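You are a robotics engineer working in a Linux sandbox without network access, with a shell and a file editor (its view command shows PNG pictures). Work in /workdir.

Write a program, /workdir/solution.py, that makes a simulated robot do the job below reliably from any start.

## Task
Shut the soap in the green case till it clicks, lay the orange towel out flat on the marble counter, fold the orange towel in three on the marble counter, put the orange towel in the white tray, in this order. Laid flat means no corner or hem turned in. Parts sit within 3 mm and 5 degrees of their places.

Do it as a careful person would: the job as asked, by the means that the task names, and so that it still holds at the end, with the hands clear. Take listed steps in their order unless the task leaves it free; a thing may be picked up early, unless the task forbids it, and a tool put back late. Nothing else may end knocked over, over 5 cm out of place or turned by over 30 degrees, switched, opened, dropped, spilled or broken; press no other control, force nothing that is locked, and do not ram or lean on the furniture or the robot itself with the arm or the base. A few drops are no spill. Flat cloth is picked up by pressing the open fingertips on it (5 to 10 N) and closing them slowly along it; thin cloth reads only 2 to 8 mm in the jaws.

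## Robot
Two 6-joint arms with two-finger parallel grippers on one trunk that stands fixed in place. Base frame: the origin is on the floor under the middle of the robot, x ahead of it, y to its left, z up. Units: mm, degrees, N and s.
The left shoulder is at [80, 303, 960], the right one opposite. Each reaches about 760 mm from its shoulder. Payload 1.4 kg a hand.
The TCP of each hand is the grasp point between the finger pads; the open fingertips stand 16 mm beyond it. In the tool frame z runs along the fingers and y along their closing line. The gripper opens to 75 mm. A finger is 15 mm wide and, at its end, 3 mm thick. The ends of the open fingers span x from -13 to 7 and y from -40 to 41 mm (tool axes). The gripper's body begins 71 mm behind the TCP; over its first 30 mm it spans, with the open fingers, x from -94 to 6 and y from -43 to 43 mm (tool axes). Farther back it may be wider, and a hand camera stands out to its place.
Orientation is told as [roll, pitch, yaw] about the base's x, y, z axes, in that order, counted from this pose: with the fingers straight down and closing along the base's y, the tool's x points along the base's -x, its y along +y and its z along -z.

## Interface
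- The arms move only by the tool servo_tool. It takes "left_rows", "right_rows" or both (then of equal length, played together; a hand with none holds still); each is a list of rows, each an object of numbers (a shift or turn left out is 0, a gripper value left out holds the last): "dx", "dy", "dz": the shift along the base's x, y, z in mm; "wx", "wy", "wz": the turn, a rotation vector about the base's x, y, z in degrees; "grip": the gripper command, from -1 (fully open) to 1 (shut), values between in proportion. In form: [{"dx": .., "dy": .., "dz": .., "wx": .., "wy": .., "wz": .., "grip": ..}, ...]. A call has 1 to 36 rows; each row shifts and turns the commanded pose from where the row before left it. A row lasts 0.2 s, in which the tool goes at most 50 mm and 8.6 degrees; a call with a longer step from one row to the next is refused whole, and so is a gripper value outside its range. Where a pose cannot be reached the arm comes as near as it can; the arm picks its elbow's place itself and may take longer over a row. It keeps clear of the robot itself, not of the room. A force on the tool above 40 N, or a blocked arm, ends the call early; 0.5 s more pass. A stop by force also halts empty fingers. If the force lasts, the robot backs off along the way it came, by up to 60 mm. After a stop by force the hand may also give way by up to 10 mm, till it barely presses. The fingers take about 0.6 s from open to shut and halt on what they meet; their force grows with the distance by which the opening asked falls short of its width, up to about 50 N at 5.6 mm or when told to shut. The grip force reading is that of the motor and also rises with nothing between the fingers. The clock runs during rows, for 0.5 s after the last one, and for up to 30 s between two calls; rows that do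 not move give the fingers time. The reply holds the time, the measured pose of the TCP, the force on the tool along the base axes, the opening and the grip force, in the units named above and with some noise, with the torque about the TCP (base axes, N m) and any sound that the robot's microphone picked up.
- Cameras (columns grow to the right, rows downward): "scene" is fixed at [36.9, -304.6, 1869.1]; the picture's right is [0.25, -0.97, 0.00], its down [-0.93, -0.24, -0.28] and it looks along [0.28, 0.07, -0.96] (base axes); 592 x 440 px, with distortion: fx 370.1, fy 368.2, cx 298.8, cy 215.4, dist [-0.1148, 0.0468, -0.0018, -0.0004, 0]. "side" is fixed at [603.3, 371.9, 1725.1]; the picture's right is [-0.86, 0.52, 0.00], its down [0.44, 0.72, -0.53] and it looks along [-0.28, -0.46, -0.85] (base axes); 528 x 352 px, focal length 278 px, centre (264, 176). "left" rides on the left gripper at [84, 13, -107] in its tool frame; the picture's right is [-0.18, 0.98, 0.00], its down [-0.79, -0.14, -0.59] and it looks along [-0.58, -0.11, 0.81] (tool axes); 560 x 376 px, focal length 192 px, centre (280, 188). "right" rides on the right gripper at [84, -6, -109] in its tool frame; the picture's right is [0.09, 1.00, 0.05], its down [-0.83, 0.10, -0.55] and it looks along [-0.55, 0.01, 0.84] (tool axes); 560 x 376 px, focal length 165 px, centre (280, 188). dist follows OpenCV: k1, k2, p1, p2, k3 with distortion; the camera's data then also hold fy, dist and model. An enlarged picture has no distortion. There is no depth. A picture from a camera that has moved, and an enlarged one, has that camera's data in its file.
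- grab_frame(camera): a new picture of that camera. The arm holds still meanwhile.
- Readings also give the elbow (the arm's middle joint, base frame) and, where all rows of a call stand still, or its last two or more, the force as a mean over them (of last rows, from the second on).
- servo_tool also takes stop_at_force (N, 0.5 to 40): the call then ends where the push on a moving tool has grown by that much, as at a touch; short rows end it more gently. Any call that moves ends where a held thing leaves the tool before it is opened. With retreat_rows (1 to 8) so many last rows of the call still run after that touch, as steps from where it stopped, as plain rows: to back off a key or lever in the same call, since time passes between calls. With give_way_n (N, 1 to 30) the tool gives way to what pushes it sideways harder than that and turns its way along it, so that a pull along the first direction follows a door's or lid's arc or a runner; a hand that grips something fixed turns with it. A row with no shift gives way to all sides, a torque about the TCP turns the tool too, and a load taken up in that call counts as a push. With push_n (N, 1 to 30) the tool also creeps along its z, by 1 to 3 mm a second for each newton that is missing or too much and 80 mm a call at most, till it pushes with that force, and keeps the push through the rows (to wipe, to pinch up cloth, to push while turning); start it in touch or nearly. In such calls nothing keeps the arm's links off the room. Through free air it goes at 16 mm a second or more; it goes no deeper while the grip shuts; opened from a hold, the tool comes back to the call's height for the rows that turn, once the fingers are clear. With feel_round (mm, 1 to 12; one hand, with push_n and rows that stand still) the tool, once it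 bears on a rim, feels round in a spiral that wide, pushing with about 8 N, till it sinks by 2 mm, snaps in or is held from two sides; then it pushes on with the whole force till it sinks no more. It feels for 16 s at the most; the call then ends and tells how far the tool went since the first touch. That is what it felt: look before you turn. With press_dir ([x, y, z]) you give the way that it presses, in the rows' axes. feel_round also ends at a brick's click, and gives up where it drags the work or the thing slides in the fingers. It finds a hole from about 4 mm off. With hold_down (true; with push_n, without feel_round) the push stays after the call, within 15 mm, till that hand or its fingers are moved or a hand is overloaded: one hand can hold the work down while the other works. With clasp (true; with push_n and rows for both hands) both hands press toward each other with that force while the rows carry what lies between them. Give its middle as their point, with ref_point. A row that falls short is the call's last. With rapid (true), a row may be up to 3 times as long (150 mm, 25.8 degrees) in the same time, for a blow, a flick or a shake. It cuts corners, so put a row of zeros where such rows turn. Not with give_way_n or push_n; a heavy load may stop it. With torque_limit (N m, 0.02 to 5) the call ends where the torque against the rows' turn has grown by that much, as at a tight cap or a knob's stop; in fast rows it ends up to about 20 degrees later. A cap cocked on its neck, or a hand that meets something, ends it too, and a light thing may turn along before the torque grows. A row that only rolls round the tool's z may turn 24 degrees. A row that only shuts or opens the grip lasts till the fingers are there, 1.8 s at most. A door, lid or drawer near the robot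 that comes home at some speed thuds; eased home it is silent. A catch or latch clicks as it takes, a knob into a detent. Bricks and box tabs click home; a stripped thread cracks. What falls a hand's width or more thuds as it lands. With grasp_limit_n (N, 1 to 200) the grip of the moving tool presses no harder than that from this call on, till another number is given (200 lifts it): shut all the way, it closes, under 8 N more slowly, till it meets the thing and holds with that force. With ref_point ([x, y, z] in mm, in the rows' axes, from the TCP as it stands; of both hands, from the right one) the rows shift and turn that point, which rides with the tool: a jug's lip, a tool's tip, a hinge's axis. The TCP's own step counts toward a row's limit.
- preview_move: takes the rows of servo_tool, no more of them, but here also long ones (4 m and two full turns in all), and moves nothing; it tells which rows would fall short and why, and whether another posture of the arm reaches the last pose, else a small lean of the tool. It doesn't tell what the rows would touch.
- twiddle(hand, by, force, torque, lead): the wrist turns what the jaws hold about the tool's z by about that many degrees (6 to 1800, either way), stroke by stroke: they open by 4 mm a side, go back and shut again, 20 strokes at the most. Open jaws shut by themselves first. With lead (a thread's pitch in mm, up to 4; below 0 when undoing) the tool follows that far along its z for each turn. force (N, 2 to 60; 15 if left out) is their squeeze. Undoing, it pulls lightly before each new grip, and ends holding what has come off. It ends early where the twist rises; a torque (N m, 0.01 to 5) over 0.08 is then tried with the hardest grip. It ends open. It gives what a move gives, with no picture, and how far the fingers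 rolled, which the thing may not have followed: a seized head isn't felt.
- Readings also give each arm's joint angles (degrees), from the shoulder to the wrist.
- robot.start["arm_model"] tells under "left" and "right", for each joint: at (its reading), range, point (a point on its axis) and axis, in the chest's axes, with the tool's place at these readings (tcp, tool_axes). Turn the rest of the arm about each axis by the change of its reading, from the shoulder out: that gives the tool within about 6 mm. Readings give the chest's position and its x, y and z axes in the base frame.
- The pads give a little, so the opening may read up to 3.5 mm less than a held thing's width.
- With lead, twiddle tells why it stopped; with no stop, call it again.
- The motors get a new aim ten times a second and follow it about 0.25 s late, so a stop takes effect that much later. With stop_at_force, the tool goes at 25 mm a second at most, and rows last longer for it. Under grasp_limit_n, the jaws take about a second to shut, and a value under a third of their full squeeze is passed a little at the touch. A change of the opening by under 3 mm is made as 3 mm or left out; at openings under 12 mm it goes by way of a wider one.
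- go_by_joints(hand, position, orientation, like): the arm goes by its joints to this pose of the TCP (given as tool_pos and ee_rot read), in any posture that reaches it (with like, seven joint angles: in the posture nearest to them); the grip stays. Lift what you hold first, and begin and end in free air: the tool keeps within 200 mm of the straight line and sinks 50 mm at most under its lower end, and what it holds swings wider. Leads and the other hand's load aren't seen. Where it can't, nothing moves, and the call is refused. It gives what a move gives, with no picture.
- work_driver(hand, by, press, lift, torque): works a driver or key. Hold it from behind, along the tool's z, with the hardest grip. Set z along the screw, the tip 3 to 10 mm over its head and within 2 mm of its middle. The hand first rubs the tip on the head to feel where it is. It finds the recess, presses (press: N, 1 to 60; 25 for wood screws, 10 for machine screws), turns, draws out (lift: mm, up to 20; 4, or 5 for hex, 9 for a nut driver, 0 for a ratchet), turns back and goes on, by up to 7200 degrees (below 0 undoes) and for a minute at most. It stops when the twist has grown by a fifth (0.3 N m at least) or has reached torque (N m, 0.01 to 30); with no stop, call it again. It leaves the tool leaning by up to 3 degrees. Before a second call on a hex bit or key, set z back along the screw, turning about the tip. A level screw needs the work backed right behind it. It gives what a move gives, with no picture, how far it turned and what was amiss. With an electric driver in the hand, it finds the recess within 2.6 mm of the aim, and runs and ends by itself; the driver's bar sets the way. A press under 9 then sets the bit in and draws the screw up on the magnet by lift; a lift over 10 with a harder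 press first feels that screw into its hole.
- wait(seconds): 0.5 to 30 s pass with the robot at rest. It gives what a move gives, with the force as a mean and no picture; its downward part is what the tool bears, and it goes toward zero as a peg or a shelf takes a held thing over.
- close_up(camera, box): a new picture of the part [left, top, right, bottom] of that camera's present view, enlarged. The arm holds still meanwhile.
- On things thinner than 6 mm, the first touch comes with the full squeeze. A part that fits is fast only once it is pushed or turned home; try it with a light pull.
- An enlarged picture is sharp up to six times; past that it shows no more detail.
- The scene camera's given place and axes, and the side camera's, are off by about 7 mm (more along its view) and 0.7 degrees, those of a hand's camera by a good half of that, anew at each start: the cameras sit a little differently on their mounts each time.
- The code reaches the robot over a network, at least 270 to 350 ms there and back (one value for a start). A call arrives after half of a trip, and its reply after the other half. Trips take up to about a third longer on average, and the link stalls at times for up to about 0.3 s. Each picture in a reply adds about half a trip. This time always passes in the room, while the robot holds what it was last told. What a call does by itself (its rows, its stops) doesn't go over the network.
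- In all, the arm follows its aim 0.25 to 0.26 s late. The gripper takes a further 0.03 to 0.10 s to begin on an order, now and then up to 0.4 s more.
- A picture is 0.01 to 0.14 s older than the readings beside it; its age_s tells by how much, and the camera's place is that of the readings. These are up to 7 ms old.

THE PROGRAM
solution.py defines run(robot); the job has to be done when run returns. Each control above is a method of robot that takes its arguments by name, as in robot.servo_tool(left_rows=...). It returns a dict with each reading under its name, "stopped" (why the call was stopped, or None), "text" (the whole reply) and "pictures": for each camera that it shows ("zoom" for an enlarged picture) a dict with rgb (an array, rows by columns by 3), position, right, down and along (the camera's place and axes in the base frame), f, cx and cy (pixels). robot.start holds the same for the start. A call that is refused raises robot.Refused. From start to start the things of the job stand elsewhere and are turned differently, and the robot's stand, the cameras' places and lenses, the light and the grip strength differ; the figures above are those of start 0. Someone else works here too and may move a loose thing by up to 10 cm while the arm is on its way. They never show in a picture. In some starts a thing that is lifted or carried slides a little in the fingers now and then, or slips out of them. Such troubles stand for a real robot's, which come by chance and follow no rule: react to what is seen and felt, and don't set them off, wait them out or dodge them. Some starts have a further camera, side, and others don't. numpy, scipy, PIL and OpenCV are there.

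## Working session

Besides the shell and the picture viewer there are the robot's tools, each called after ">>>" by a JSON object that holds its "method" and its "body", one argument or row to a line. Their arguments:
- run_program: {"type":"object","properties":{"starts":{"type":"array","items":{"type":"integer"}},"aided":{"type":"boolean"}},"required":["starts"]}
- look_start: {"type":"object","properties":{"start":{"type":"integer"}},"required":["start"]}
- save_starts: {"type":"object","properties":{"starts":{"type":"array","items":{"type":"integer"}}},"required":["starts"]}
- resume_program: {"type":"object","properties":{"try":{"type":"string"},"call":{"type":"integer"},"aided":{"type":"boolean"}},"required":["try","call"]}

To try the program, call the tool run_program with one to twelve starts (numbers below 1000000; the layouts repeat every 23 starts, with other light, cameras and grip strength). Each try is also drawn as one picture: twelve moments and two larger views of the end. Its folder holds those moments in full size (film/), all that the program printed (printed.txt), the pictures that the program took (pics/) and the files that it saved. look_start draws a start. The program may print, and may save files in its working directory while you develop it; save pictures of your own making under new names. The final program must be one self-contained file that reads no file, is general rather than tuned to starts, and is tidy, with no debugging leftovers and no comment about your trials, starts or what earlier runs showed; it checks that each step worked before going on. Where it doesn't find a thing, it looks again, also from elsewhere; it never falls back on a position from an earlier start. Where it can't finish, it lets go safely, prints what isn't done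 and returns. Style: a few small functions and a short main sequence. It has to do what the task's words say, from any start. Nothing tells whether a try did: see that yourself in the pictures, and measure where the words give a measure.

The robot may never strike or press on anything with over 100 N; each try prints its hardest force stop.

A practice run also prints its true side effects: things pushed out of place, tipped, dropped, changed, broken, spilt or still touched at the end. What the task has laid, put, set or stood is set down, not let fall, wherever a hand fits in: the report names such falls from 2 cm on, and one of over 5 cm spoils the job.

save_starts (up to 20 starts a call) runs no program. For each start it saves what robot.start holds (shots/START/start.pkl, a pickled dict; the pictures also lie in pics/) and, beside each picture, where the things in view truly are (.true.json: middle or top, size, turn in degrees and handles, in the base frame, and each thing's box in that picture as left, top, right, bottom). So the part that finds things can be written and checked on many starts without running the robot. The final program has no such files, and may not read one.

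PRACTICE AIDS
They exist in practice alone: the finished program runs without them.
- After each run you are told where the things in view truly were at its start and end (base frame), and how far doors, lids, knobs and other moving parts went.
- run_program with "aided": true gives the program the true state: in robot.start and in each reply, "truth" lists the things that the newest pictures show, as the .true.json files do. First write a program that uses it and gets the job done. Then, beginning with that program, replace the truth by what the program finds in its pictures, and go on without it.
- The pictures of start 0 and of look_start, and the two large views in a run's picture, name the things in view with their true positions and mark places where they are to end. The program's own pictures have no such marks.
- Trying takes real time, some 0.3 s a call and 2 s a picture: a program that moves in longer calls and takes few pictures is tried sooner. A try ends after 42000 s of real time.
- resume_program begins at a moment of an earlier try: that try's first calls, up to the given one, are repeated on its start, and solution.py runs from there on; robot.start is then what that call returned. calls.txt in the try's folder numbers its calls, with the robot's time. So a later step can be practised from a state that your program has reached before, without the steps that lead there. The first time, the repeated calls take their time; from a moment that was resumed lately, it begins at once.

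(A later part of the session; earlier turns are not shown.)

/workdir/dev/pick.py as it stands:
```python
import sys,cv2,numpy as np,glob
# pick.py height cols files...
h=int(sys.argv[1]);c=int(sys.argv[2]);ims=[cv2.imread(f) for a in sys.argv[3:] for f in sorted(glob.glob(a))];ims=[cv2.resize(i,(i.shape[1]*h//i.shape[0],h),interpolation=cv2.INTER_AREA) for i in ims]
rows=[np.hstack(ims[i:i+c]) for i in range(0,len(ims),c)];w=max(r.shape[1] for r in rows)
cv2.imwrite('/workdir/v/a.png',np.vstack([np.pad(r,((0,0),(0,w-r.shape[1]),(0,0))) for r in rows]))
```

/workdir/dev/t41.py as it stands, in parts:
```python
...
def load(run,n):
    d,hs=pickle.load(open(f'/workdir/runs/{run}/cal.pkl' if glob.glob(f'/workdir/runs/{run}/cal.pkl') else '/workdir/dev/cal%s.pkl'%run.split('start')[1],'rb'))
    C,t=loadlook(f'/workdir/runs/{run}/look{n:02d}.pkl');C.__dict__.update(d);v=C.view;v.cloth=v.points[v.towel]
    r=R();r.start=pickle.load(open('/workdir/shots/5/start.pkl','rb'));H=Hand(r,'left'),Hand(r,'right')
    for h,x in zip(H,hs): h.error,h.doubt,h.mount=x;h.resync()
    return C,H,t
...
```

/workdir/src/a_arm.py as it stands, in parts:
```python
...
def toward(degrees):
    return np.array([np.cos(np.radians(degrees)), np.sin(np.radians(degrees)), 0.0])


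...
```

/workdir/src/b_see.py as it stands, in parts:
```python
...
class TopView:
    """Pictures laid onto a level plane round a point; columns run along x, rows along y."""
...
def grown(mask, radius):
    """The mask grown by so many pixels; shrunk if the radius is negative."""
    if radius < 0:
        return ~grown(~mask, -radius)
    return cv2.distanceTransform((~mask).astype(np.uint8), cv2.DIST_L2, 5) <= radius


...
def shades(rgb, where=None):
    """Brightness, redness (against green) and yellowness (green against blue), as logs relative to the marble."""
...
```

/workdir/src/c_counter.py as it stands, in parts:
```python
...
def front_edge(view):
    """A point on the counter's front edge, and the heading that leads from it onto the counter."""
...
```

```bash
cd /workdir; cat src/f_soap.py
```

```text
from e_fold import *


# ---------------------------------------------------------------- the soap and its case

Shape = namedtuple("Shape", "size radius profile")           # the profile lists heights and insets of the wall
Part = namedtuple("Part", "shape foot axes")                 # its x axis runs along its length
Transfer = namedtuple("Transfer", "flaw hand hold part place")   # the hold is the fingertips' pose in the part's axes
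SOAP = Shape((62, 36, 22), 5, ((0, 5), (1.5, 1.5), (5, 0), (17, 0), (20.6, 1.3), (22, 4.5)))
CASE = Shape((84, 56, 18), 8.1, ((0, 3.4), (1.5, 1), (5, 0), (10.3, 0), (18, 3.9)))
LID = Shape((84, 56, 20), 7.2, ((0, 0.9), (3.4, 0), (15.6, 0), (18.7, 1.4), (20, 4.8)))
BOARD = Shape((240, 110, 6), 5, ((0, 0), (6, 0)))


def surface(shape):
    """Points on the rounded corners of a shape, counted from the middle of its foot."""
    ways = np.array([toward(quarter + angle) for quarter in range(0, 360, 90) for angle in (1, 30, 60, 89)])
    centres = np.sign(ways) * (np.array(shape.size) / 2 - shape.radius)
    return np.concatenate([centres + (shape.radius - inset) * ways + height * UP for height, inset in shape.profile])


def placed(part, points=None):
    """Points given in the part's own axes, or else its surface, in the base frame."""
    return part.foot + (surface(part.shape) if points is None else points) @ part.axes.T


def contour(camera, part, cover):
    """Points of the part, in its own axes, along its outline where the cover leaves it free; and its normals there."""
    pixels = project(camera, placed(part))
    hull = cv2.convexHull(np.float32(pixels), returnPoints=False)[:, 0]
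    hull = np.r_[hull, hull[0]]
    sides = np.diff(pixels[hull], axis=0)
    run = np.r_[0, np.cumsum(np.linalg.norm(sides, axis=1))]
    marks = (np.arange(200) + 0.5) / 200 * run[-1]
    normals = (sides[:, ::-1] * [1, -1] / np.diff(run)[:, None])[np.searchsorted(run, marks) - 1]
    points = np.column_stack([np.interp(marks, run, values) for values in surface(part.shape)[hull].T])
    if cover is None:
        return points, normals
    hull = cv2.convexHull(np.float32(project(camera, placed(cover))))
    inside = np.array([cv2.pointPolygonTest(hull, pixel, True) for pixel in project(camera, placed(part, points))])
    free = inside <= max(-5, np.sort(inside)[10])
    return points[free], normals[free]


def edge_strength(tones, pixels, normals, sigma):
    """How surely, from 0 to 1, the tones drop at these pixels along the normals."""
    smooth = blur(tones, sigma)
    steps = (sample(smooth, pixels - sigma * normals) - sample(smooth, pixels + sigma * normals)).clip(0).sum(-1)
    return steps / (steps + 0.05)


def refine(camera, guess, cover=None, search=20):
    """The part moved till its outline fits the picture; None if it is not about there."""
    red, green, blue = np.moveaxis(np.log(camera["rgb"] + 6.0), -1, 0)
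    tones = np.dstack([green, -green, red - blue, blue - red] if guess.shape is SOAP else [(green - red) / 5] * 2)
    scale, middle = camera["f"] / ((guess.foot - camera["position"]) @ camera["along"]), guess.shape.size[2] / 2

    def moved(change):
        return raised(shifted(guess, *change[:2], middle)._replace(axes=guess.axes @ rot(change[3:])), -middle)

    def drawn(change):
        return project(camera, placed(moved(change), points * (1 + change[2] / 100)))

    def misses(change):
        return np.sum((drawn(change) - edges) * normals, 1)[seen] / scale

    (points, normals), steps = contour(camera, guess, cover), np.linspace(-search, search, 27)
    shifts = np.array(list(product(steps, steps, [0])))
    strengths = edge_strength(tones, project(camera, placed(guess, points + shifts[:, None])), normals, 0.9 * scale)
    change = np.r_[shifts[strengths.mean(1).argmax()], 0, 0, 0]
    stiffness = np.array([0, 0, 0.1, 3, 3, 0] if cover else [0, 0, 0.1, 0.08, 0.08, 0])
    for search in (5, 3, 2):
        (points, normals), offsets = contour(camera, moved(change), cover), np.arange(-search, search, 0.1)[:, None]
        pixels = drawn(change) + scale * offsets[:, None] * normals
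        strengths = edge_strength(tones, pixels, normals, 1.3) * (1 - 0.02 * np.abs(offsets))
        edges, seen = pixels[strengths.argmax(0), np.arange(len(points))], strengths.max(0) > 0.25
        change = optimize.least_squares(lambda c: np.r_[misses(c), np.tile(c * stiffness, 10)], change,
                                        loss="cauchy", f_scale=search / 4).x
    share = np.sum(np.abs(misses(change)) < 1.2) / len(points)
    DBG("fit", camera, guess, cover, change, drawn(change), edges, seen, scale, share)
    part, ray = moved(change), guess.foot - camera["position"]
    nearer = ray * change[2] / 100 / (1 + (ray[2] / 200)**2)
    return part._replace(foot=part.foot - nearer) if share > 0.5 and abs(change[2]) < 10 else None


def find_part(view, fill, shape, level, least=0.026):
    """The part of this shape whose rim at this level fits a top view best; or None. And the pixels it takes."""
    score, middle, yaw = find_oblong(view, fill, shape.size, np.arange(-90, 90, 3))
    part = Part(shape, middle, rot(UP * yaw))
    DBG("say", "  |", "part", "%.3f" % score)
    if score < least:
        return None, np.zeros_like(view.seen)
    return part._replace(foot=view.lowered(middle, level)), covers(part, view.points, 0)


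def find_parts(counter, view):
    """The board, the soap, the case and the lid in a top view, with None for those that do not show."""
    bright, red, yellow = shades(view.rgb, view.seen)
    relief, level = blur(np.abs(blur(bright, 1) - blur(bright, 3)), 1), counter.origin[2]
    over = counter.behind_edge(view)
    green = over & (red < -0.15) & (yellow > -0.05)
    cream = over & (bright > -0.3) & (np.abs(red + yellow - 0.1) < 0.25) & (red > -0.1)
    soap, soapy = find_part(view, cream / (1 + (relief / 0.03)**2), SOAP, level + 24)
    wood = np.where(grown(green | soapy, 2), 0.7, np.clip(16 * (red + yellow) * over - 2, -2, 1))
    (board, _), parts = find_part(view, wood, BOARD, level + 4, 0.012), {SOAP: soap}
    for _ in range(2):
        part, inside = find_part(view, ndimage.binary_fill_holes(green | grown(soapy, 3) & grown(green, 8)), LID, level + 15)
        if part:
            shape, green = CASE if relief[grown(inside, -5)].mean() > 0.018 else LID, green & ~grown(inside, 2)
            parts.setdefault(shape, part._replace(shape=shape))
    for part in filter(None, parts.values()):
        part.foot[2] = level + BOARD.size[2] * (min(2 * overlap(part, board), 1)**0.4 if board else 1)
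    DBG("parts", counter, view, parts, board)
    return board, parts[SOAP], parts.get(CASE), parts.get(LID)


def borne(part, board):
    """Of a hundred points spread over the part's foot, those that lie over the board."""
    points = placed(part, np.mgrid[-4.5:5, -4.5:5, :1].reshape(3, -1).T / 9.5 * part.shape.size)
    return points[covers(board, points, 0)]


def overlap(part, board):
    return len(borne(part, board)) / 100


def turned(part, degrees):
    return part._replace(axes=part.axes @ rot(UP * degrees))


def shifted(part, *shift):
    return part._replace(foot=placed(part, np.array(shift)))


def raised(part, height):
    return shifted(part, 0, 0, height)


def levelled(part):
    middle = part.shape.size[2] / 2
    return raised(raised(part, middle)._replace(axes=rot(UP * heading(part.axes[:, 0]))), -middle)


def covers(part, points, margin):
    """For each point, whether it lies over the part's outline grown by this margin."""
    return np.all((np.abs((points - part.foot) @ part.axes) < np.array(part.shape.size) / 2 + margin)[..., :2], -1)


def reach_for(hand, part, hold, margin=1):
    """The pose in which the hand has this hold on the part, and how far both must tilt outward for the reach."""
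    for tilt in range(0, 16, 3):
        axes = rot(toward(heading(part.foot - hand.root) - 90) * tilt) @ part.axes
        tip, axes = part.foot + axes @ hold[0], axes @ hold[1]
        if all(hand.slack(tip + rise * UP, axes) > margin for rise in (-8, 55)):
            break
    return tip, axes, tilt


def plan_transfer(hands, part, place, height=6, awkward=False):
    """A hand and a hold at this height with which it reaches both, each turned end for end to suit it; or None.

    An awkward hold, askew and more tilted, reaches farther."""
    options = []
    for hand, lean, skew in product(hands, range(-10, 31, 5), (0, -20, 20) if awkward else [0]):
        hold = UP * (height + abs(lean) / 12), tool_axes(skew, lean)
        tilts, turns = zip(*[min((reach_for(hand, turned(end, turn), hold, 3)[2], turn) for turn in (0, 180))
                             for end in (part, place)])
        if tilts[0] <= 6 + 6 * awkward and tilts[1] <= 3 * (part.shape is SOAP) + 6 * awkward:
            flaw = tilts[0] + 3 * tilts[1] + abs(lean - 5) / 5 + abs(skew) / 4
            options.append(Transfer(flaw, hand, hold, *map(turned, (part, place), turns)))
    return min(options, key=lambda option: option.flaw, default=None)


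def inspect(hand, part, cover=None, search=20):
    """The part as the hand's camera shows it, or None if it is not about there."""
    tip, axes = hand.pose()
    return refine(hand.picture((placed(part) - tip) @ axes, 10 + search), part, cover, search)


def held(hand, hold, shape):
    tip, axes = hand.pose()
    return Part(shape, tip - axes @ hold[1].T @ hold[0], axes @ hold[1].T)


def seen_hold(hand, hold, shape):
    """The hold as the hand's camera shows it, for the part may slide in the fingers."""
    seen, (tip, axes) = inspect(hand, held(hand, hold, shape), search=8), hand.pose()
    return ((tip - seen.foot) @ seen.axes, seen.axes.T @ axes) if seen else hold


def hover(hand, part, hold, height, within=np.inf):
    """Brings the hand so far above its hold on the part."""
    tip, axes, _ = reach_for(hand, part, hold)
    return hand.move(tip + height * UP, axes, 80) and hand.settle(within)


def release(hand, opening):
    """Opens the fingers and draws them up."""
    hand.play([grip_row(opening)] + hand.line(hand.goal[0] + 45 * UP, speed=70))
    DBG("true", hand, "free")


def take(counter, plan, lift):
    """Grips the part and lifts it so far; returns the plan with the part as it lay and the true hold, or None."""
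    _, hand, hold, part, _ = plan
    width, (tip, axes, _) = part.shape.size[1], reach_for(hand, part, hold)
    DBG("say", "take", plan.flaw, hand.side, rotvec(hold[1] @ DOWN)[1].round())
    skew = abs(hold[1][0, 1])
    hand.play([grip_row(width + 12 + 20 * skew)] + hand.travel(tip + 55 * UP, axes))
    hand.sight(counter.chart)
    part = inspect(hand, part)
    part = part and levelled(part)
    if part and hover(hand, part, hold, 22, 2) and hover(hand, part, hold, 0, 1.5):
        hand.play([grip_row(0)], grasp_limit_n=25)
        tip, axes = hand.pose()
        axes = part.axes.T @ axes
        got = (tip - part.foot) @ part.axes, rot(np.degrees(np.cross(axes[:, 1], hold[1][:, 1]))) @ axes
        DBG("shut", hand)
        if abs(hand.width() - width) < 4 + 15 * skew and hover(hand, part, hold, lift):
            return plan._replace(part=part, hold=seen_hold(hand, got, part.shape))
    release(hand, width + 12)
    return None


def set_down(plan, place, lift):
    """Sets what the hand still holds down at a place."""
    if plan.hand.width() > 30 and hover(plan.hand, place, plan.hold, lift):
        hover(plan.hand, place, plan.hold, -2)
    release(plan.hand, max(plan.hand.width(), plan.part.shape.size[1]) + 12)


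def move_part(counter, plan, lift):
    plan = plan and take(counter, plan, lift)
    if plan:
        set_down(plan, plan.place, lift)


def bring(counter, plan, steps):
    """Carries the part over the case and lowers the fingertips by sight to these heights.

    Returns the case and how far the part is off its middle; or None and infinity."""
    plan = take(counter, plan, 46)
    if not plan:
        return None, np.inf
    _, hand, hold, part, case = plan
    for height, within in steps:
        for _ in range(4):
            gap = height + abs(5 * hold[1][2, 0]) - hold[0][2]
            arrived = hover(hand, case, hold, gap, within)
            hold = seen_hold(hand, hold, SOAP) if arrived and part.shape is SOAP else hold
            load = held(hand, hold, part.shape)
            case = arrived and inspect(hand, case, load, gap / 2)
            if not case:
                hand.move(np.r_[hand.goal[0][:2], part.foot[2] + hold[0][2] + 46], speed=80)
                set_down(plan, part, 46)
                return None, np.inf
            miss = np.linalg.norm((load.foot - case.foot - gap * UP) * [1, 1, 0.5])
            if miss < within + 0.5:
                break
        DBG("true", hand, "down")
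    return case, miss


def put_soap_in(counter, plan):
    """Lets the soap go with the fingertips just over the rim; tells whether it was well aimed."""
    hand, width, (case, miss) = plan.hand, SOAP.size[1], bring(counter, plan, ((54, 4), (36, 1.5), (23.5, 1)))
    if case:
        hand.play([grip_row(width + 5)] + hand.line(hand.goal[0] + 12 * UP, speed=40) + [{}, grip_row(width - 8)])
        release(hand, width + 5)
    return miss < 2.5


def square_up(hand, hold, case, extra):
    """Squeezes lid and case flush at their sides and pushes the lid's end flush, so that it drops over the lip."""
    hand.play([grip_row(75)])
    hover(hand, case, hold, -1, 2)
    hand.play([grip_row(0)], grasp_limit_n=10)
    DBG("true", hand, "squeezed")
    release(hand, 72)
    hand.play([grip_row(20)])
    for along, height in ((-68, 45), (-68, 17), (extra - 45, 17), (-58, 19), (-58, 45)):
        hover(hand, shifted(case, along, 0, 0), hold, height, 3)
    DBG("true", hand, "pushed")


def press_home(hand, case):
    """Presses on the middle of the lid, harder and harder, until it clicks."""
    top = raised(case, 32).foot
    hand.play(hand.line(top + 18 * UP, speed=80) + hand.line(top, speed=40))
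    for force in (6, 12, 18, 24, 30):
        if "snap" in hand.heard or not hand.play(hand.bear_down(force) + [{}]):
            break
    DBG("true", hand, force)
    hand.play(hand.bear_down(0) + [{}] + hand.line(top + 50 * UP, speed=100))
    return "snap" in hand.heard


def put_lid_on(counter, plan, extra):
    """Lays the lid on, a little short, pushes it flush, so much extra, and presses it home; tells whether it clicks."""
    hand = plan.hand
    hand.heard, (case, _) = "", bring(counter, plan, ((54, 4), (30, 1)))
    if case:
        hand.move(hand.goal[0] - 10 * UP - (3.5 + extra) * case.axes[:, 0], speed=40)
        DBG("true", hand, "down")
        square_up(hand, plan.hold, case, extra)
    return bool(case) and press_home(hand, shifted(case, 5, 0, 0))


def lies_inside(counter, soap, case):
    """Whether the soap lies flat in the middle of the case."""
    if not covers(case, placed(soap), 0).all():
        return False
    pixels = project(counter.robot.start["pictures"]["scene"], placed(case))
    box = np.r_[pixels.min(0) - 15, pixels.max(0) + 15].tolist()
    camera, seat = counter.robot.close_up(camera="scene", box=box)["pictures"]["zoom"], raised(case, 4)._replace(shape=SOAP)
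    case, soap = refine(camera, case, seat, 5), refine(camera, seat, None, 8)
    DBG("say", "seen", case and soap and (soap.foot - case.foot) @ case.axes)
    return bool(case and soap and np.linalg.norm((levelled(soap).foot - case.foot)[:2]) < 4.2
                and abs(rotvec(soap.axes @ case.axes.T)[2]) < 5.5)


def on_board(board, part):
    return (part.foot - board.foot) @ board.axes


def slide_part(counter, hand, board, part, top, goal):
    """Slides a part to goal by pressing on it, where the board bears it, at this height over its foot."""
    spot = top * UP + (borne(part, board).mean(0) - part.foot if part.shape is LID and overlap(part, board) > 0.2 else 0)
    poise_to_slide(counter, hand, part.foot + spot, goal - part.foot, 20)
    part = inspect(hand, part)
    if part:
        slide(hand, levelled(part).foot + spot, (goal - part.foot) * [1, 1, 0], 7)


def is_free(part, others, margin):
    return not any(covers(a, placed(b), margin).any() for other in others for a, b in ((part, other), (other, part)))


def nearest_place(hand, board, part, others):
    """The free place on the board that is nearest to the arm, with the part's length turned toward it."""
    feet = placed(board, np.array(list(product(range(-76, 77, 8), (-16, 0, 16), [2]))))
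    places = (Part(part.shape, foot, rot(UP * heading(foot - hand.root)))
              for foot in sorted(feet, key=lambda foot: np.linalg.norm(foot - hand.root)))
    return next((place for place in places if is_free(place, others, 10)), part)


def slide_goal(board, part, others):
    """How far the part can be slid toward the front: along the board, or round it if it lies beside it."""
    x, y, z = on_board(board, part)
    x, y = (-70, 0) if overlap(part, board) > 0.15 else (max(x - 100, -70), y) if y < -95 else (max(x - 50, 170), -110)
    feet = np.linspace(part.foot, shifted(board, x, y, z).foot, 25)
    return next((foot for foot, ahead in zip(feet, feet[1:]) if not is_free(part._replace(foot=ahead), others, 6)), feet[-1])


def fetch(counter, hands, board, part, parts):
    """Carries a part to where it is easier to reach, or slides it nearer; tells whether either could be done."""
    others = [other for other in parts if not covers(part, other.foot, 0)]
    hand, (height, top) = nearest(hands, board.foot), {SOAP: (12, 22), CASE: (4, 6 if len(others) == 2 else 26), LID: (6, 20)}[part.shape]
    place, goal = nearest_place(hand, board, part, others), slide_goal(board, part, others)
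    if np.linalg.norm(place.foot - part.foot) < 25 and abs(place.axes[:, 0] @ part.axes[:, 1]) < 0.45:
        return False
    can_slide = np.linalg.norm(goal - part.foot) > 20
    plan = plan_transfer(hands, part, place, height, not can_slide)
    if plan:
        move_part(counter, plan, 32)
    elif can_slide:
        slide_part(counter, nearest(hands, part.foot), board, part, top, goal)
    return bool(plan or can_slide)


def steady_case(counter, hands, board, soap, case):
    """Slides the case onto the board or off it if it teeters on its edge; tells whether it had to."""
    share, (x, y, _) = overlap(case, board), on_board(board, case)
    if 0 < share < 0.7:
        goal = (np.clip(x, -75, 75), 0) if share > 0.2 else (x + 15 * np.sign(x) * (abs(x) > 120), 1.2 * y)
        top = 26 if covers(case, soap.foot, 0) else 6
        slide_part(counter, nearest(hands, case.foot), board, case, top, shifted(board, *goal, 0).foot)
    return 0 < share < 0.7


def make_room(counter, plan, board, case, lid):
    """Slides the case or the lid aside if it is in the way of the fingers; tells whether it had to."""
    part = plan.part
    fingers = part.foot + np.outer([1, -1], part.axes[:, 1]) * (part.shape.size[1] / 2 + 4)
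    for other in (case, lid):
        if covers(other, fingers, 5).any() and not covers(other, part.foot, 0):
            moved, other = (lid, case) if part.shape is LID else (other, part)
            slide_part(counter, plan.hand, board, moved, 20 if moved is lid else 6, moved.foot + 15 * unit(moved.foot - other.foot))
            return True
    return False


def look_for_soap(counter, hands, lid_moved):
    """The board, the soap, the case and the lid; the soap and the case are None while the lid covers them."""
    park(hands)
    for view in counter.views(counter.at(190, counter.end + 50, 15), 230):
        board, soap, case, lid = find_parts(counter, view)
        if board and lid and lid_moved and (case is None or covers(case, lid.foot, 0)):
            return board, None, None, lid
        if board and soap and case and lid:
            if covers(case, soap.foot, 0):
                soap.foot[2] = case.foot[2] + (4 if covers(case, placed(soap), -1).all() else 9)
            return board, soap, case, lid
    raise Failed("the soap, its case or its lid is not in sight")


def shut_soap(counter, hands):
    """Puts the soap into its case and presses the lid on until it clicks."""
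    lid_place, inside = None, False
    for _ in range(DBG("tries", 24)):
        board, soap, case, lid = look_for_soap(counter, hands, lid_place)
        if not case:
            move_part(counter, plan_transfer(hands, raised(lid, 15), lid_place), 35)
            inside = False
            continue
        if steady_case(counter, hands, board, soap, case):
            continue
        inside = inside and lies_inside(counter, soap, case)
        part, height = (lid, 6) if inside else (soap, 15.5 if covers(case, soap.foot, 0) else 12)
        plan = plan_transfer(hands, part, case, height)
        if (not plan or inside and overlap(case, board) == 0) and any(
                fetch(counter, hands, board, thing, (soap, case, lid)) for thing in (case, part)):
            continue
        if not plan:
            raise Failed("the soap, its case or its lid is out of reach")
        if make_room(counter, plan, board, case, lid):
            continue
        if not inside:
            inside = put_soap_in(counter, plan)
        elif put_lid_on(counter, plan, 3 if lid_place else 0):
            return
        else:
            lid_place = lid
    raise Failed("the lid does not click shut")
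```

```bash
cd /workdir; cat dev/hooks.py; cat dev/tw.sh dev/sg.sh dev/looks.py dev/t41.py
```

```text
import numpy as np,pickle,sys,traceback
import dbg
S={'n':0}
def DBG(what,*a):
    if what=='variant': return dbg.startno()%2
    if what=='press':
        h,tip=a;p,R=h.pose();print('  pinch',h.side,'at',S['C'].local(tip)[:2].round(),'yaw',round((h.yaw()+180)%360-180),'lean',round(np.degrees(np.arccos(-h.goal[1][2,2]*.99999))),'err',p-tip,h.reply[h.side+'_contact_force'][2],end=' ')
        if S.get('oc') is not None: d=np.linalg.norm((S['oc']-tip)[:,:2],axis=1);print('c%d %.0f'%(d.argmin(),d.min()),end=' ')
    if what=='where':
        t=dbg.things(S['robot'].grab_frame(camera='scene')).get('orange towel');C=S['C']
        print('   tip',C.local(a[0].pose()[0]).astype(int),*(C.local(np.array(t['own_corners'])).astype(int) if t else []))
    if what=='say': print(*a)
    if what=='stopped' and len(a)>1: open('short.txt','a').write(a[0]['text']+repr(a[1])+'\n')
    if what=='stopped': print('stopped:',(a[0]['stopped'] or '')[:75],[l for l in a[0]['text'].split('\n') if 'out of reach' in l])
    if what=='shut': print('w',a[0].width())
    if what=='snap': print();dbg.snap(S['robot'],*a)
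    if what=='look':
        C,cs=a[:2];S['C']=C;v=C.view;t=dbg.things(S['robot'].grab_frame(camera='scene')).get('orange towel');S['n']+=1
        dbg.draw(v,'look %s'%(t and t['lies_open']),cs,*a[2:]);S['oc']=t and np.array(t['own_corners'])
        print('LOOK d%d'%dbg._n[0],v.towel.sum(),*([t['lies_open'],t['top_z'],C.local(S['oc']).astype(int).tolist()] if t else []))
        S.setdefault('open',[]).append(t and t['lies_open']);S['t']=t
        pickle.dump((v.rgb.astype('u1'),v.origin,C.origin,C.yaw,t),open('look%02d.pkl'%S['n'],'wb'))
def wrap(fn):
    def run(robot):
        S['robot']=robot;out=sys.stdout;sys.stdout=open('log.txt','w',buffering=1);msg=''
        if robot.start['time_s']>1:
            st=dict(robot.wait(seconds=.5));st['pictures']={c:robot.grab_frame(camera=c)['pictures'][c] for c in ('scene','left','right','side')};robot.start=st
        try: fn(robot)
        except Exception as e: traceback.print_exc(file=sys.stdout);msg=repr(e)
        sys.stdout=out;print(S.get('open'),S.get('say',''),msg)
    return run
_DBG=DBG
def DBG(what,*a):
    if what=='fit':
        import cv2
        cam,guess,cover,ch,px,edges,seen,scale,share=a;im=cam['rgb'].copy();n={22:'soap',18:'case',20:'lid'}[guess.shape.size[2]]
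        for p,s,e in zip(px,seen,edges): cv2.circle(im,tuple((p*16).astype(int)),8,(255,255,0) if s and np.linalg.norm(p-e)<1.2*scale else (255,0,0),-1,cv2.LINE_AA,4)
        S['fit']=im;S['edges']=edges[seen&(np.linalg.norm(px-edges,axis=1)<2*scale)];S['scale']=scale;S['ch']=ch;S['share']=share
        if 'robot' in S:
            print(' ',n,'%.0f %.0f %d%% t%d %d'%(*ch[:3],np.hypot(*ch[3:5]),100*share),end=';');dbg._n[0]+=1;cv2.imwrite('d%02d.png'%dbg._n[0],im[...,::-1])
            pickle.dump((cam,guess.shape.size,guess.foot,guess.axes,cover and (cover.shape.size,cover.foot,cover.axes)),open('ref%02d.pkl'%dbg._n[0],'wb'))
        return
    if what=='parts':
        C,v,parts,board=a;S['C']=C;T=dbg.things(S['robot'].grab_frame(camera='scene'));S['n']+=1
        import cv2;from f_soap import surface
        pickle.dump((v.rgb.astype('u1'),v.origin,C.origin,C.yaw,T),open('parts%02d.pkl'%S['n'],'wb'))
        import copy;v=copy.copy(v);v.rgb=v.rgb.copy()
        for p in filter(None,[board,*parts.values()]): cv2.polylines(v.rgb,[cv2.convexHull(v.pixel(p.foot+surface(p.shape)@p.axes.T).round().astype('i4'))],True,{22:(255,0,0),18:(0,0,255),20:(255,0,255),6:(0,0,0)}[p.shape.size[2]],1)
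        dbg.draw(v,'parts');return
    if what=='inspect':
        import cv2;from a_arm import rotvec
        h,p,q,sh=a;print('  i',{22:'soap',18:'case',20:'lid'}.get(p.shape.size[2]),(q.foot-p.foot)[:2].round(),round(sh,2),end=' ');dbg._n[0]+=1;cv2.imwrite('d%02d.png'%dbg._n[0],S['fit'][...,::-1])
        pickle.dump((S['cam'],h.pose(),p.shape.size,p.foot,p.axes),open('fit%02d.pkl'%dbg._n[0],'wb'));return
    if what=='joints':
        from a_arm import arm_joints,rotvec
        h=a[0];q=arm_joints(*h.reading());p,R=h.forward(q);W=np.r_[h.reply[h.side+'_contact_force'],h.reply[h.side+'_torque']]
        tau=np.array([np.r_[(h.forward(q+d)[0]-p)*.0573,rotvec(h.forward(q+d)[1]@R.T)]@W for d in np.eye(6)]);print('  dq',q-arm_joints(*h.sent),'tau',tau);return
    if what=='rounds': return S.get('rounds',1)
    if what=='look':
        from d_towel import cloth_corners,rectangle,ripple
        C=S['C']=a[0];v=C.view
        if S.get('v') is v: return
        S['v']=v;r=S['robot'].grab_frame(camera='scene');t=dbg.things(r).get('orange towel');S['n']+=1
        dbg.draw(v,'%s'%(t and t['lies_open']),cloth_corners(v));S['oc']=t and np.array(t['own_corners']);s=rectangle(C)
        print('\nLOOK d%d'%dbg._n[0],'%ds %.2f %dx%d g%d r%.2f'%(max(h.reply['time_s'] for h in C.hands),len(v.cloth)/93600,*s[2:],ripple(v)),*([t['lies_open'],C.local(S['oc']).astype(int).tolist()] if t else []))
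        S.setdefault('open',[]).append(round(len(v.cloth)/93600,2))
        pickle.dump((v.rgb.astype('u1'),v.origin,C.origin,C.yaw,t),open('look%02d.pkl'%S['n'],'wb'));return
    if what=='true' and a[1]=='slid' and S.get('v'): return print('slid',a[0].pose()[0]-a[0].goal[0])
    if what=='tries': return S.get('tries',20)
    if what=='sight': print(*a,file=open('sight.txt','a'));return len(a)==1 and print('ns',end=' ')
    if what=='near':
        import cv2;from f_soap import placed,raised,CASE
        h,p=a;tip,ax=h.pose();c=raised(p,-13);cam=h.picture((placed(c)-tip)@ax,30);dbg._n[0]+=1;cv2.imwrite('d%02d.png'%dbg._n[0],cam['rgb'][...,::-1])
        pickle.dump((cam,h.pose(),c.shape.size,c.foot,c.axes),open('near%02d.pkl'%dbg._n[0],'wb'));return
    if what=='offset': return a[0]._replace(foot=a[0].foot+a[0].axes@S.get('offset',[0,0,0])) if a[1].size[2]==20 else a[0]
    if what=='true':
        from a_arm import rot,UP,wrapped
        h=a[0];r=S['robot'].grab_frame(camera=h.side);T=dbg.things(r);c=T.get('green soap case') or S.get('case');S['case']=c
        print('  ',a[1],dbg.extra(h.reply) or '',end=' ');sg=1 if not c or rot(UP*(c['yaw']+90))[:,0]@h.goal[1][:,0]<0 else np.array([-1,-1,1])
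        for n in('soap case lid','small soap cake'):
            t=T.get(n)
            if t and c and np.linalg.norm(np.subtract(t['centre'],c['centre'])[:2])<40: print(n[-4:],np.subtract(t['centre'],c['centre'])@rot(UP*(c['yaw']+90))*sg,wrapped(t['yaw']-c['yaw'],180),t['tilt'],end=' ');break
        print(*(['case',c and (c['centre'],c['yaw'],c['tilt'])] if a[1] in('slid','pushed','squeezed') else []),*([T['soap case lid']['centre'],T['soap case lid']['yaw']] if a[1]=='slid' and 'soap case lid' in T else []));return
    return _DBG(what,*a)
#!/bin/bash
# one line per look: tw.sh RUN [start]
for d in /workdir/runs/$1_start${2:-*}; do echo "== ${d##*/}"; grep -vE "^  \||^mount|^  File|^    |^Traceback" $d/log.txt | sed -n '/^room/p;/^LOOK/,$p' | sed -E 's/err \[[^]]*\] [-0-9.]+//; s/pinch left at/L/; s/pinch right at/R/; s/yaw /y/; s/lean /l/; s/stopped: stopped in row [0-9]+//; s/; the command.*//' | ( [ -z "$CO" ] && sed -E 's/\[\[.*\]\]//' || cat ) | tr '\n' ' ' | sed -E 's/LOOK /\n/g; s/ +/ /g; s/\.0\b//g; s/\[ /[/g; s/\. / /g; s/,//g; s/\.\]/]/g' | cut -c1-${W:-230} | head -${N:-40}; echo; done
#!/bin/bash
# soap digest: sg.sh RUN [start]
for d in /workdir/runs/$1_start${2:-*}; do echo "== ${d##*/}"; sed '/^LOOK/,$d' $d/log.txt | grep -vE "^$|^  \||^mount|^  File|^    |^Traceback" | ( [ -z "$V" ] && sed -E 's/ +(soap|case|lid) [-0-9]+ [-0-9]+ [-0-9]+% t[0-9]+ (100|[7-9][0-9]);//g' | grep -vE "down +cake|free +lid" || cat ) | sed -E 's/err \[[^]]*\] [-0-9.]+//; s/pinch left at/L/; s/pinch right at/R/; s/case \(\[.*//' | tr '\n' ' ' | sed -E 's/ +/ /g; s/\.0\b//g; s/\[ /[/g; s/\. / /g; s/,//g; s/\.\]/]/g; s/take/\ntake/g' | cut -c1-${W:-260} | head -${N:-30}; echo; done
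import sys,glob,cv2,numpy as np,re
# looks.py RUN width : one row per start of the 'look' drawings
rows=[];w=int(sys.argv[2])
for d in sorted(glob.glob(f'/workdir/runs/{sys.argv[1]}_start*'),key=lambda s:int(s.split('start')[1])):
    if len(sys.argv)>3 and d.split('start')[1] not in sys.argv[3].split(','): continue
    ims=[cv2.imread(f'{d}/d{int(n):02d}.png')[40:400,20:580] for n in re.findall(r'LOOK d(\d+)',open(d+'/log.txt').read())]
    ims=[cv2.resize(i,(w,w*360//560),interpolation=cv2.INTER_AREA) for i in ims]
    if ims: cv2.putText(ims[0],d.split('start')[1],(3,18),0,.6,(255,0,0),2);rows.append(ims)
n=min(max(map(len,rows)),2000//w);out=[]
for r in rows:
    r=r+[r[0]*0]*(-len(r)%n);out+=[np.hstack(r[i:i+n]) for i in range(0,len(r),n)]
cv2.imwrite('/workdir/v/a.png',np.vstack(out))
import sys,glob,pickle; sys.path[:0]=['/workdir/dev','/workdir/src']
from t27 import *
import dbg
class R: pass
def load(run,n):
    d,hs=pickle.load(open(f'/workdir/runs/{run}/cal.pkl' if glob.glob(f'/workdir/runs/{run}/cal.pkl') else '/workdir/dev/cal%s.pkl'%run.split('start')[1],'rb'))
    C,t=loadlook(f'/workdir/runs/{run}/look{n:02d}.pkl');C.__dict__.update(d);v=C.view;v.cloth=v.points[v.towel]
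    r=R();r.start=pickle.load(open('/workdir/shots/5/start.pkl','rb'));H=Hand(r,'left'),Hand(r,'right')
    for h,x in zip(H,hs): h.error,h.doubt,h.mount=x;h.resync()
    return C,H,t
if __name__=='__main__':
  for n in (4,8,13):
    C,H,t=load('052_start27',n);cs=cloth_corners(C.view)
    print(n,[(round(c.flaw,1),C.local(c.place)[:2].round()) for c in cs]);p=hem_pair(C,H,cs)
    print(p and [(round(q.flaw,1),C.local(q.tip).round(),round(q.yaw),q.lean,round(q.turn)) for q in p])
    if not p:
      c=min(cs,key=lambda c:C.local(c.place)@[1,-1,0]);tip=c.place+33*toward(c.inward);h=H[0];print(C.local(tip),C.local(h.root),C.yaw)
      for yaw in heading(tip-h.root)+np.arange(-110,111,10):
        l=least_lean(h,tip,yaw);print(round(yaw),l,l<99 and crowding(C,tip,yaw,l),end='; ')
```

```bash
cd /workdir; python dev/looks.py 054 220 10 45 15
```

```text
(no output)
```

```bash
cd /workdir; python dev/looks.py 054 240 10,45,15; dev/tw.sh 054 10; dev/tw.sh 054 45 | tail -6; dev/tw.sh 054 15 | tail -6
```

```text
== 054_start10
room 361 65 232 robot [-286.2 65.4 -765 ] 
d19 187s 0.24 170x158 g45 r0.41 0.34 R [249 -161] y126 l0 c2 28 w 7.7 
d20 248s 0.55 153x344 g48 r0.61 0.55 L [56 148] y-3 l0 c1 51 w 7.4 
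d21 297s 0.35 140x234 g34 r0.43 0.34 L [36 71] y-84 l0 c0 31 w 6 
d22 345s 0.56 170x366 g57 r0.15 0.55 ns R [222 -49] y129 l0 c2 26 w 4.3 
d23 395s 0.43 113x361 g23 r0.42 0.43 L [96 286] y93 l0 c2 39 w 8.6 R [154 -86] y-43 l0 c0 26 w 5.1 
d24 460s 0.61 167x358 g49 r0.08 0.64 pair [373 51] L [85 128] y-2 l0 c1 43 w 5.5 (left hand): the held thing left the tool a_arm.Failed: the towel is not in sight 

d49 802s 0.70 243x266 g7 r0.21 0.69 ns R [11 -386] y0 l0 c1 34 w 5 
d50 828s 0.40 241x152 g23 r0.24 0.41 R [73 -292] y-59 l1 c2 28 w 5.4 
d51 854s 0.37 249x139 g9 r0.24 0.37 tray [178.9 241 25 ] -10.75 0.045 R [41 -204] y80 l0 c0 67 w 12.2 tray [178.9 241 25 ] -10.75 0.045 
d52 895s 0.36 244x136 g9 r0.31 0.36 L [51 -85] y-80 l19 c0 60 w 13 tray [178.9 241 25 ] -10.75 0.024 
d53 933s 0.31 216x135 g6 r0.47 0.31 a_arm.Failed: the towel does not stay folded 

d85 1268s 0.77 252x284 g9 r0.16 0.71 R [39 -415] y7 l0 c2 38 w 4.2 
d86 1295s 0.46 245x175 g34 r0.23 0.43 R [129 -335] y-35 l5 c1 21 w 4.5 
d87 1325s 0.42 265x146 g10 r0.18 0.39 tray [184.4 256.6 25 ] 3.5 0.038 R [81 -223] y-85 l0 c3 80 (right hand): the held thing left the tool w 10.2 tray [184.4 256.6 25 ] 3.5 0.037 
d88 1363s 0.36 239x141 g11 r0.23 0.33 ns L [47 -74] y-89 l18 c3 64 w 8 tray [184.6 249.1 25 ] 3.5 0.021 
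d89 1408s 0.32 220x134 g29 r0.26 0.3 a_arm.Failed: the towel does not stay folded 
```

View /workdir/v/a.png

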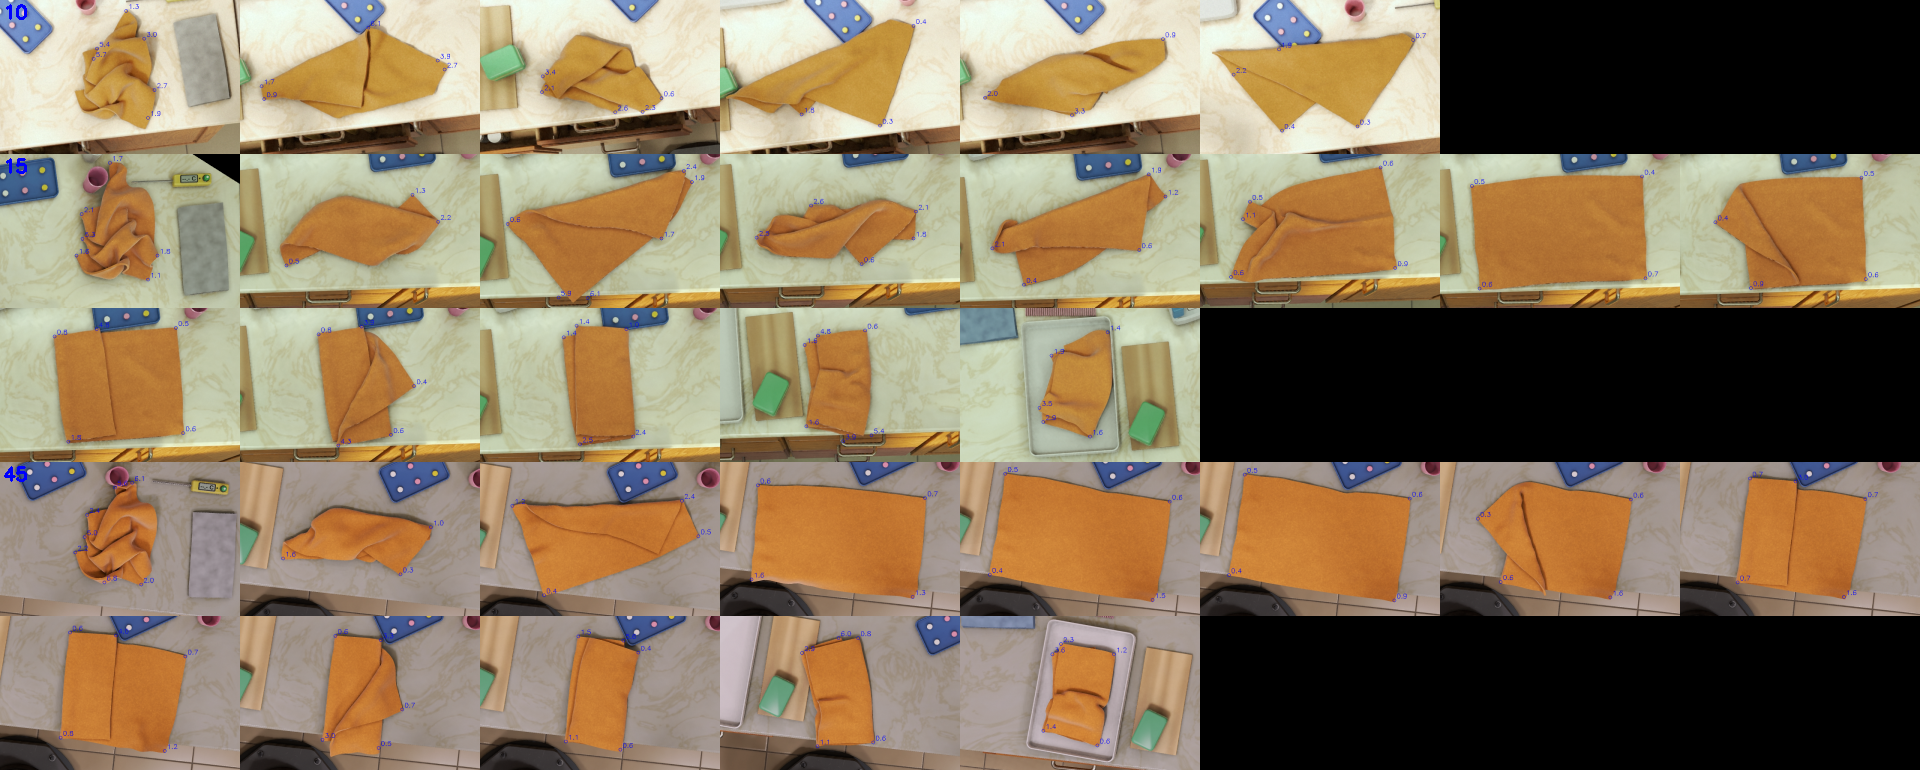

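```bash
cd /workdir; ls runs/054_start10/pics | tail -22; tail -8 runs/054_start10/calls.txt | cut -c1-200; tail -20 runs/054_start10/log.txt | cut -c1-200; ls runs/054_start10/film
```

```text
282_zoom.json
282_zoom.png
283_zoom.json
283_zoom.png
284_zoom.json
284_zoom.png
285_zoom.json
285_zoom.png
286_zoom.json
286_zoom.png
287_zoom.json
287_zoom.png
288_zoom.json
288_zoom.png
289_zoom.json
289_zoom.png
290_zoom.json
290_zoom.png
291_zoom.json
291_zoom.png
293_right.json
293_right.png
254 509.7 s close_up
255 510.3 s close_up
256 510.9 s close_up
257 511.4 s close_up
258 512.0 s close_up
259 516.8 s servo_tool
260 517.2 s grab_frame
261 522.0 s servo_tool
LOOK d24 460s 0.61 167x358 g49 r0.08 0.64 [[213, -190, 13], [45, 144, 0], [246, 276, 9], [31, -35, -1]]
  pair [373.  51.]
  pinch left at [ 85. 128.] yaw -2 lean 0 err [-0.8 -0.7  5. ] 7.4 c1 43 w 5.5
stopped: stopped in row 7 (left hand): the held thing left the tool; the commanded p []
Traceback (most recent call last):
  File "/workdir/dev/hooks.py", line 28, in run
    try: fn(robot)
         ~~^^^^^^^
  File "solution.py", line 22, in run
    stow_towel(C,H);S['say']+=' done %ds'%max(h.reply['time_s'] for h in H)
    ~~~~~~~~~~^^^^^
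  File "/workdir/src/g_main.py", line 20, in stow_towel
    lay_out(counter, hands)
    ~~~~~~~^^^^^^^^^^^^^^^^
  File "/workdir/src/d_towel.py", line 334, in lay_out
    view, shape = counter.look(), rectangle(counter)
                  ~~~~~~~~~~~~^^
  File "/workdir/src/c_counter.py", line 87, in look
    raise Failed("the towel is not in sight")
a_arm.Failed: the towel is not in sight
00_0s.png
01_26s.png
02_64s.png
03_100s.png
04_156s.png
05_191s.png
06_232s.png
07_298s.png
08_368s.png
09_444s.png
10_464s.png
11_522s.png
```

```bash
cd /workdir; ls runs/054_start10/pics/*scene.png | tail -2; f=$(ls runs/054_start10/pics/*scene.png | tail -1); python dev/pick.py 440 3 $f runs/054_start10/pics/293_right.png runs/054_start10/pics/000_scene.png
```

```text
runs/054_start10/pics/267_scene.png
runs/054_start10/pics/281_scene.png
```

View /workdir/v/a.png

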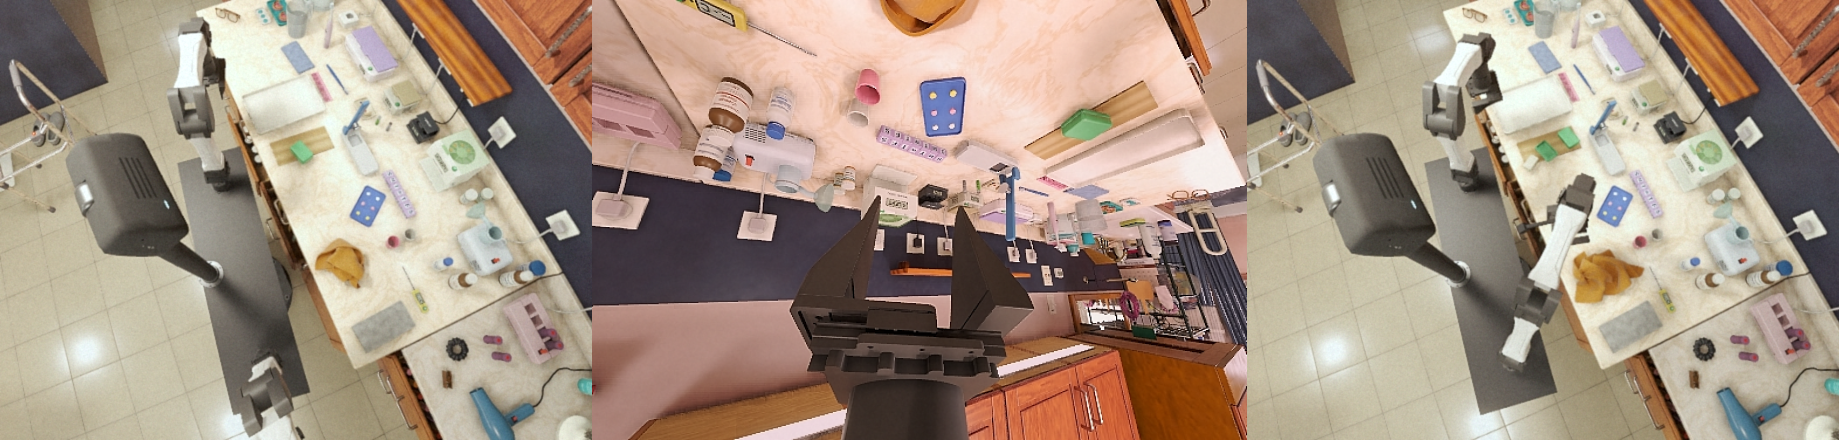

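```bash
cd /workdir/dev; cat t27.py | head -30; ls ../shots | wc -l; ls ../shots/10 ../shots/10/pics; python -c "
import json;d=json.load(open('../shots/10/pics/000_scene.true.json'));print(type(d));d=d if isinstance(d,list) else d.get('things',d)
for t in d:
  if 'towel' in t['name'] or 'board' in t['name'] or 'tray' in t['name']: print(t)"
```

```text
import sys,glob,pickle; sys.path[:0]=['/workdir/dev','/workdir/src']
from f_soap import *
def loadlook(f):
    rgb,o,co,yaw,t=pickle.load(open(f,'rb'));h=np.array(rgb.shape[1::-1])/2
    v=TopView(o+np.r_[h,0],h,1.);v.rgb=rgb.astype('f4');v.seen=rgb.any(-1)
    C=Counter.__new__(Counter);C.origin,C.yaw,C.axes,C.view=co,yaw,rot(UP*yaw),v;v.towel=orange_cloth(v,C.local(v.points)[...,0]>0);return C,t
if __name__=='__main__':
  for f in sorted(glob.glob('/workdir/runs/0[123]*/look*.pkl')):
    try: t=pickle.load(open(f,'rb'))[4]
    except Exception: continue
    if not t or t['lies_open']<.8: continue
    C,t=loadlook(f);v=C.view;s=rectangle(C);w=np.float32(grown(v.towel,-6));tone=np.log(v.rgb[...,1]+6)
    a,b=(blur(tone*w,g)/(blur(w,g)+1e-3) for g in (2.5,14))
    print(f[14:],t['lies_open'],int(t['top_z']-np.median(np.array(t['own_corners'])[:,2])),np.round(s[2:]),'%.3f'%(s.deep*s.wide/93600),'%.3f'%np.percentile(np.abs(a-b)[w>0],99.5))
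60
../shots/10:
pics
start.pkl

../shots/10/pics:
000_left.json
000_left.png
000_left.true.json
000_right.json
000_right.png
000_right.true.json
000_scene.json
000_scene.png
000_scene.true.json
000_side.json
000_side.png
000_side.true.json
<class 'dict'>
{'name': 'orange towel', 'centre': [430.0, -119.0, 780.0], 'corners': [[356.0, -42.0, 772.0], [309.0, -191.0, 766.0], [562.0, -170.0, 774.0], [586.0, -148.0, 768.0]], 'top_z': 818.0, 'own_corners': [[398.0, -26.0, 764.0], [507.0, -125.0, 763.0], [586.0, -148.0, 768.0], [309.0, -191.0, 766.0]], 'lies_open': 0.34, 'box': [325, 249, 398, 303]}
{'name': 'white tray', 'top': [384.0, 628.0, 765.0], 'size': [296.0, 196.0], 'yaw': 7.0}
{'name': 'white tray', 'centre': [384.0, 628.0, 774.0], 'size': [305.0, 205.0, 25.0], 'yaw': 7.0, 'tilt': 0, 'foot_top_z': [761.0, 786.0], 'box': [244, 74, 326, 136]}
{'name': 'soap board', 'centre': [402.0, 421.0, 764.0], 'size': [240.0, 110.0, 6.0], 'yaw': 4.0, 'tilt': 0, 'foot_top_z': [761.0, 767.0], 'box': [270, 126, 335, 163]}
{'name': 'tablet counting tray', 'centre': [565.0, 104.0, 766.0], 'size': [150.0, 90.0, 10.0], 'yaw': -136.0, 'tilt': 0, 'foot_top_z': [761.0, 771.0], 'box': [349, 186, 386, 228]}
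```

```bash
cd /workdir/dev; cat > t60.py <<'E'
import sys,glob,pickle,json; sys.path[:0]=['/workdir/dev','/workdir/src']
from f_soap import *
out=[]
for s in map(int,sorted(__import__('os').listdir('../shots'),key=int)):
    st=pickle.load(open(f'../shots/{s}/start.pkl','rb'));T={t['name']:t for t in json.load(open(f'../shots/{s}/pics/000_scene.true.json'))['things']}
    v=TopView([500,0,765],(420,1000),3).add(st['pictures']['scene']);o,yaw=front_edge(v);be=v.seen&((v.points-o)@toward(yaw)>0)
    b,r,y=shades(v.rgb,be);t=T.get('orange towel');bd=T.get('soap board')
    if not t or not bd: continue
    m=(np.linalg.norm((v.points-t['centre'])[...,:2],axis=-1)<110)&(r+y>.45);m=grown(m,-2)
    mb=grown((np.linalg.norm((v.points-bd['centre'])[...,:2],axis=-1)<130)&(r+y>.15)&(r>-.05),-2)
    if m.sum()<50 or mb.sum()<10: continue
    out.append((s,*np.percentile(r[m],[10,50]),*np.percentile(y[m],[10,50]),*np.percentile((r+y)[m],[10,50]),*np.percentile(r[mb],[50,90]),*np.percentile((r+y)[mb],[50,90])))
o=np.array(out);np.set_printoptions(precision=2,suppress=True,linewidth=150)
print('s r10 r50 y10 y50 w10 w50 | board r50 r90 w50 w90',len(o))
for k in (1,5): print(o[np.argsort(o[:,k])[:6]])
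print(o[np.argsort(-o[:,-1])[:6]]);print(o[np.argsort(-o[:,-3])[:4]]);print(np.sort(o[:,-1]/o[:,6])[-6:])
E
python t60.py
```

```text
s r10 r50 y10 y50 w10 w50 | board r50 r90 w50 w90 51
[[10.    0.23  0.32  0.57  0.71  0.85  1.02  0.11  0.14  0.41  0.5 ]
 [56.    0.24  0.29  0.34  0.44  0.62  0.72  0.1   0.14  0.44  0.51]
 [ 4.    0.24  0.35  0.52  0.67  0.8   1.02  0.08  0.11  0.44  0.5 ]
 [21.    0.26  0.33  0.41  0.51  0.7   0.84  0.13  0.18  0.42  0.51]
 [37.    0.27  0.35  0.35  0.47  0.66  0.81  0.11  0.13  0.33  0.37]
 [44.    0.3   0.37  0.52  0.69  0.84  1.06  0.12  0.15  0.44  0.5 ]]
[[56.    0.24  0.29  0.34  0.44  0.62  0.72  0.1   0.14  0.44  0.51]
 [30.    0.38  0.46  0.21  0.3   0.64  0.76  0.13  0.15  0.3   0.34]
 [ 8.    0.3   0.35  0.34  0.49  0.66  0.85  0.09  0.11  0.29  0.33]
 [37.    0.27  0.35  0.35  0.47  0.66  0.81  0.11  0.13  0.33  0.37]
 [14.    0.33  0.42  0.31  0.43  0.67  0.83  0.09  0.11  0.39  0.44]
 [19.    0.32  0.39  0.31  0.44  0.67  0.84  0.13  0.15  0.35  0.4 ]]
[[59.    0.43  0.49  0.5   0.67  0.97  1.16  0.12  0.15  0.53  0.6 ]
 [24.    0.36  0.46  0.55  0.74  0.96  1.19  0.14  0.2   0.49  0.59]
 [33.    0.36  0.45  0.42  0.57  0.85  1.    0.1   0.18  0.43  0.58]
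 [17.    0.42  0.48  0.4   0.59  0.85  1.08  0.17  0.25  0.46  0.57]
 [41.    0.44  0.51  0.35  0.47  0.81  0.98  0.13  0.16  0.49  0.55]
 [21.    0.26  0.33  0.41  0.51  0.7   0.84  0.13  0.18  0.42  0.51]]
[[17.    0.42  0.48  0.4   0.59  0.85  1.08  0.17  0.25  0.46  0.57]
 [13.    0.45  0.51  0.34  0.46  0.82  0.97  0.17  0.23  0.38  0.47]
 [24.    0.36  0.46  0.55  0.74  0.96  1.19  0.14  0.2   0.49  0.59]
 [ 7.    0.44  0.52  0.47  0.61  0.93  1.12  0.16  0.19  0.4   0.45]]
[0.53 0.53 0.56 0.58 0.61 0.7 ]
```

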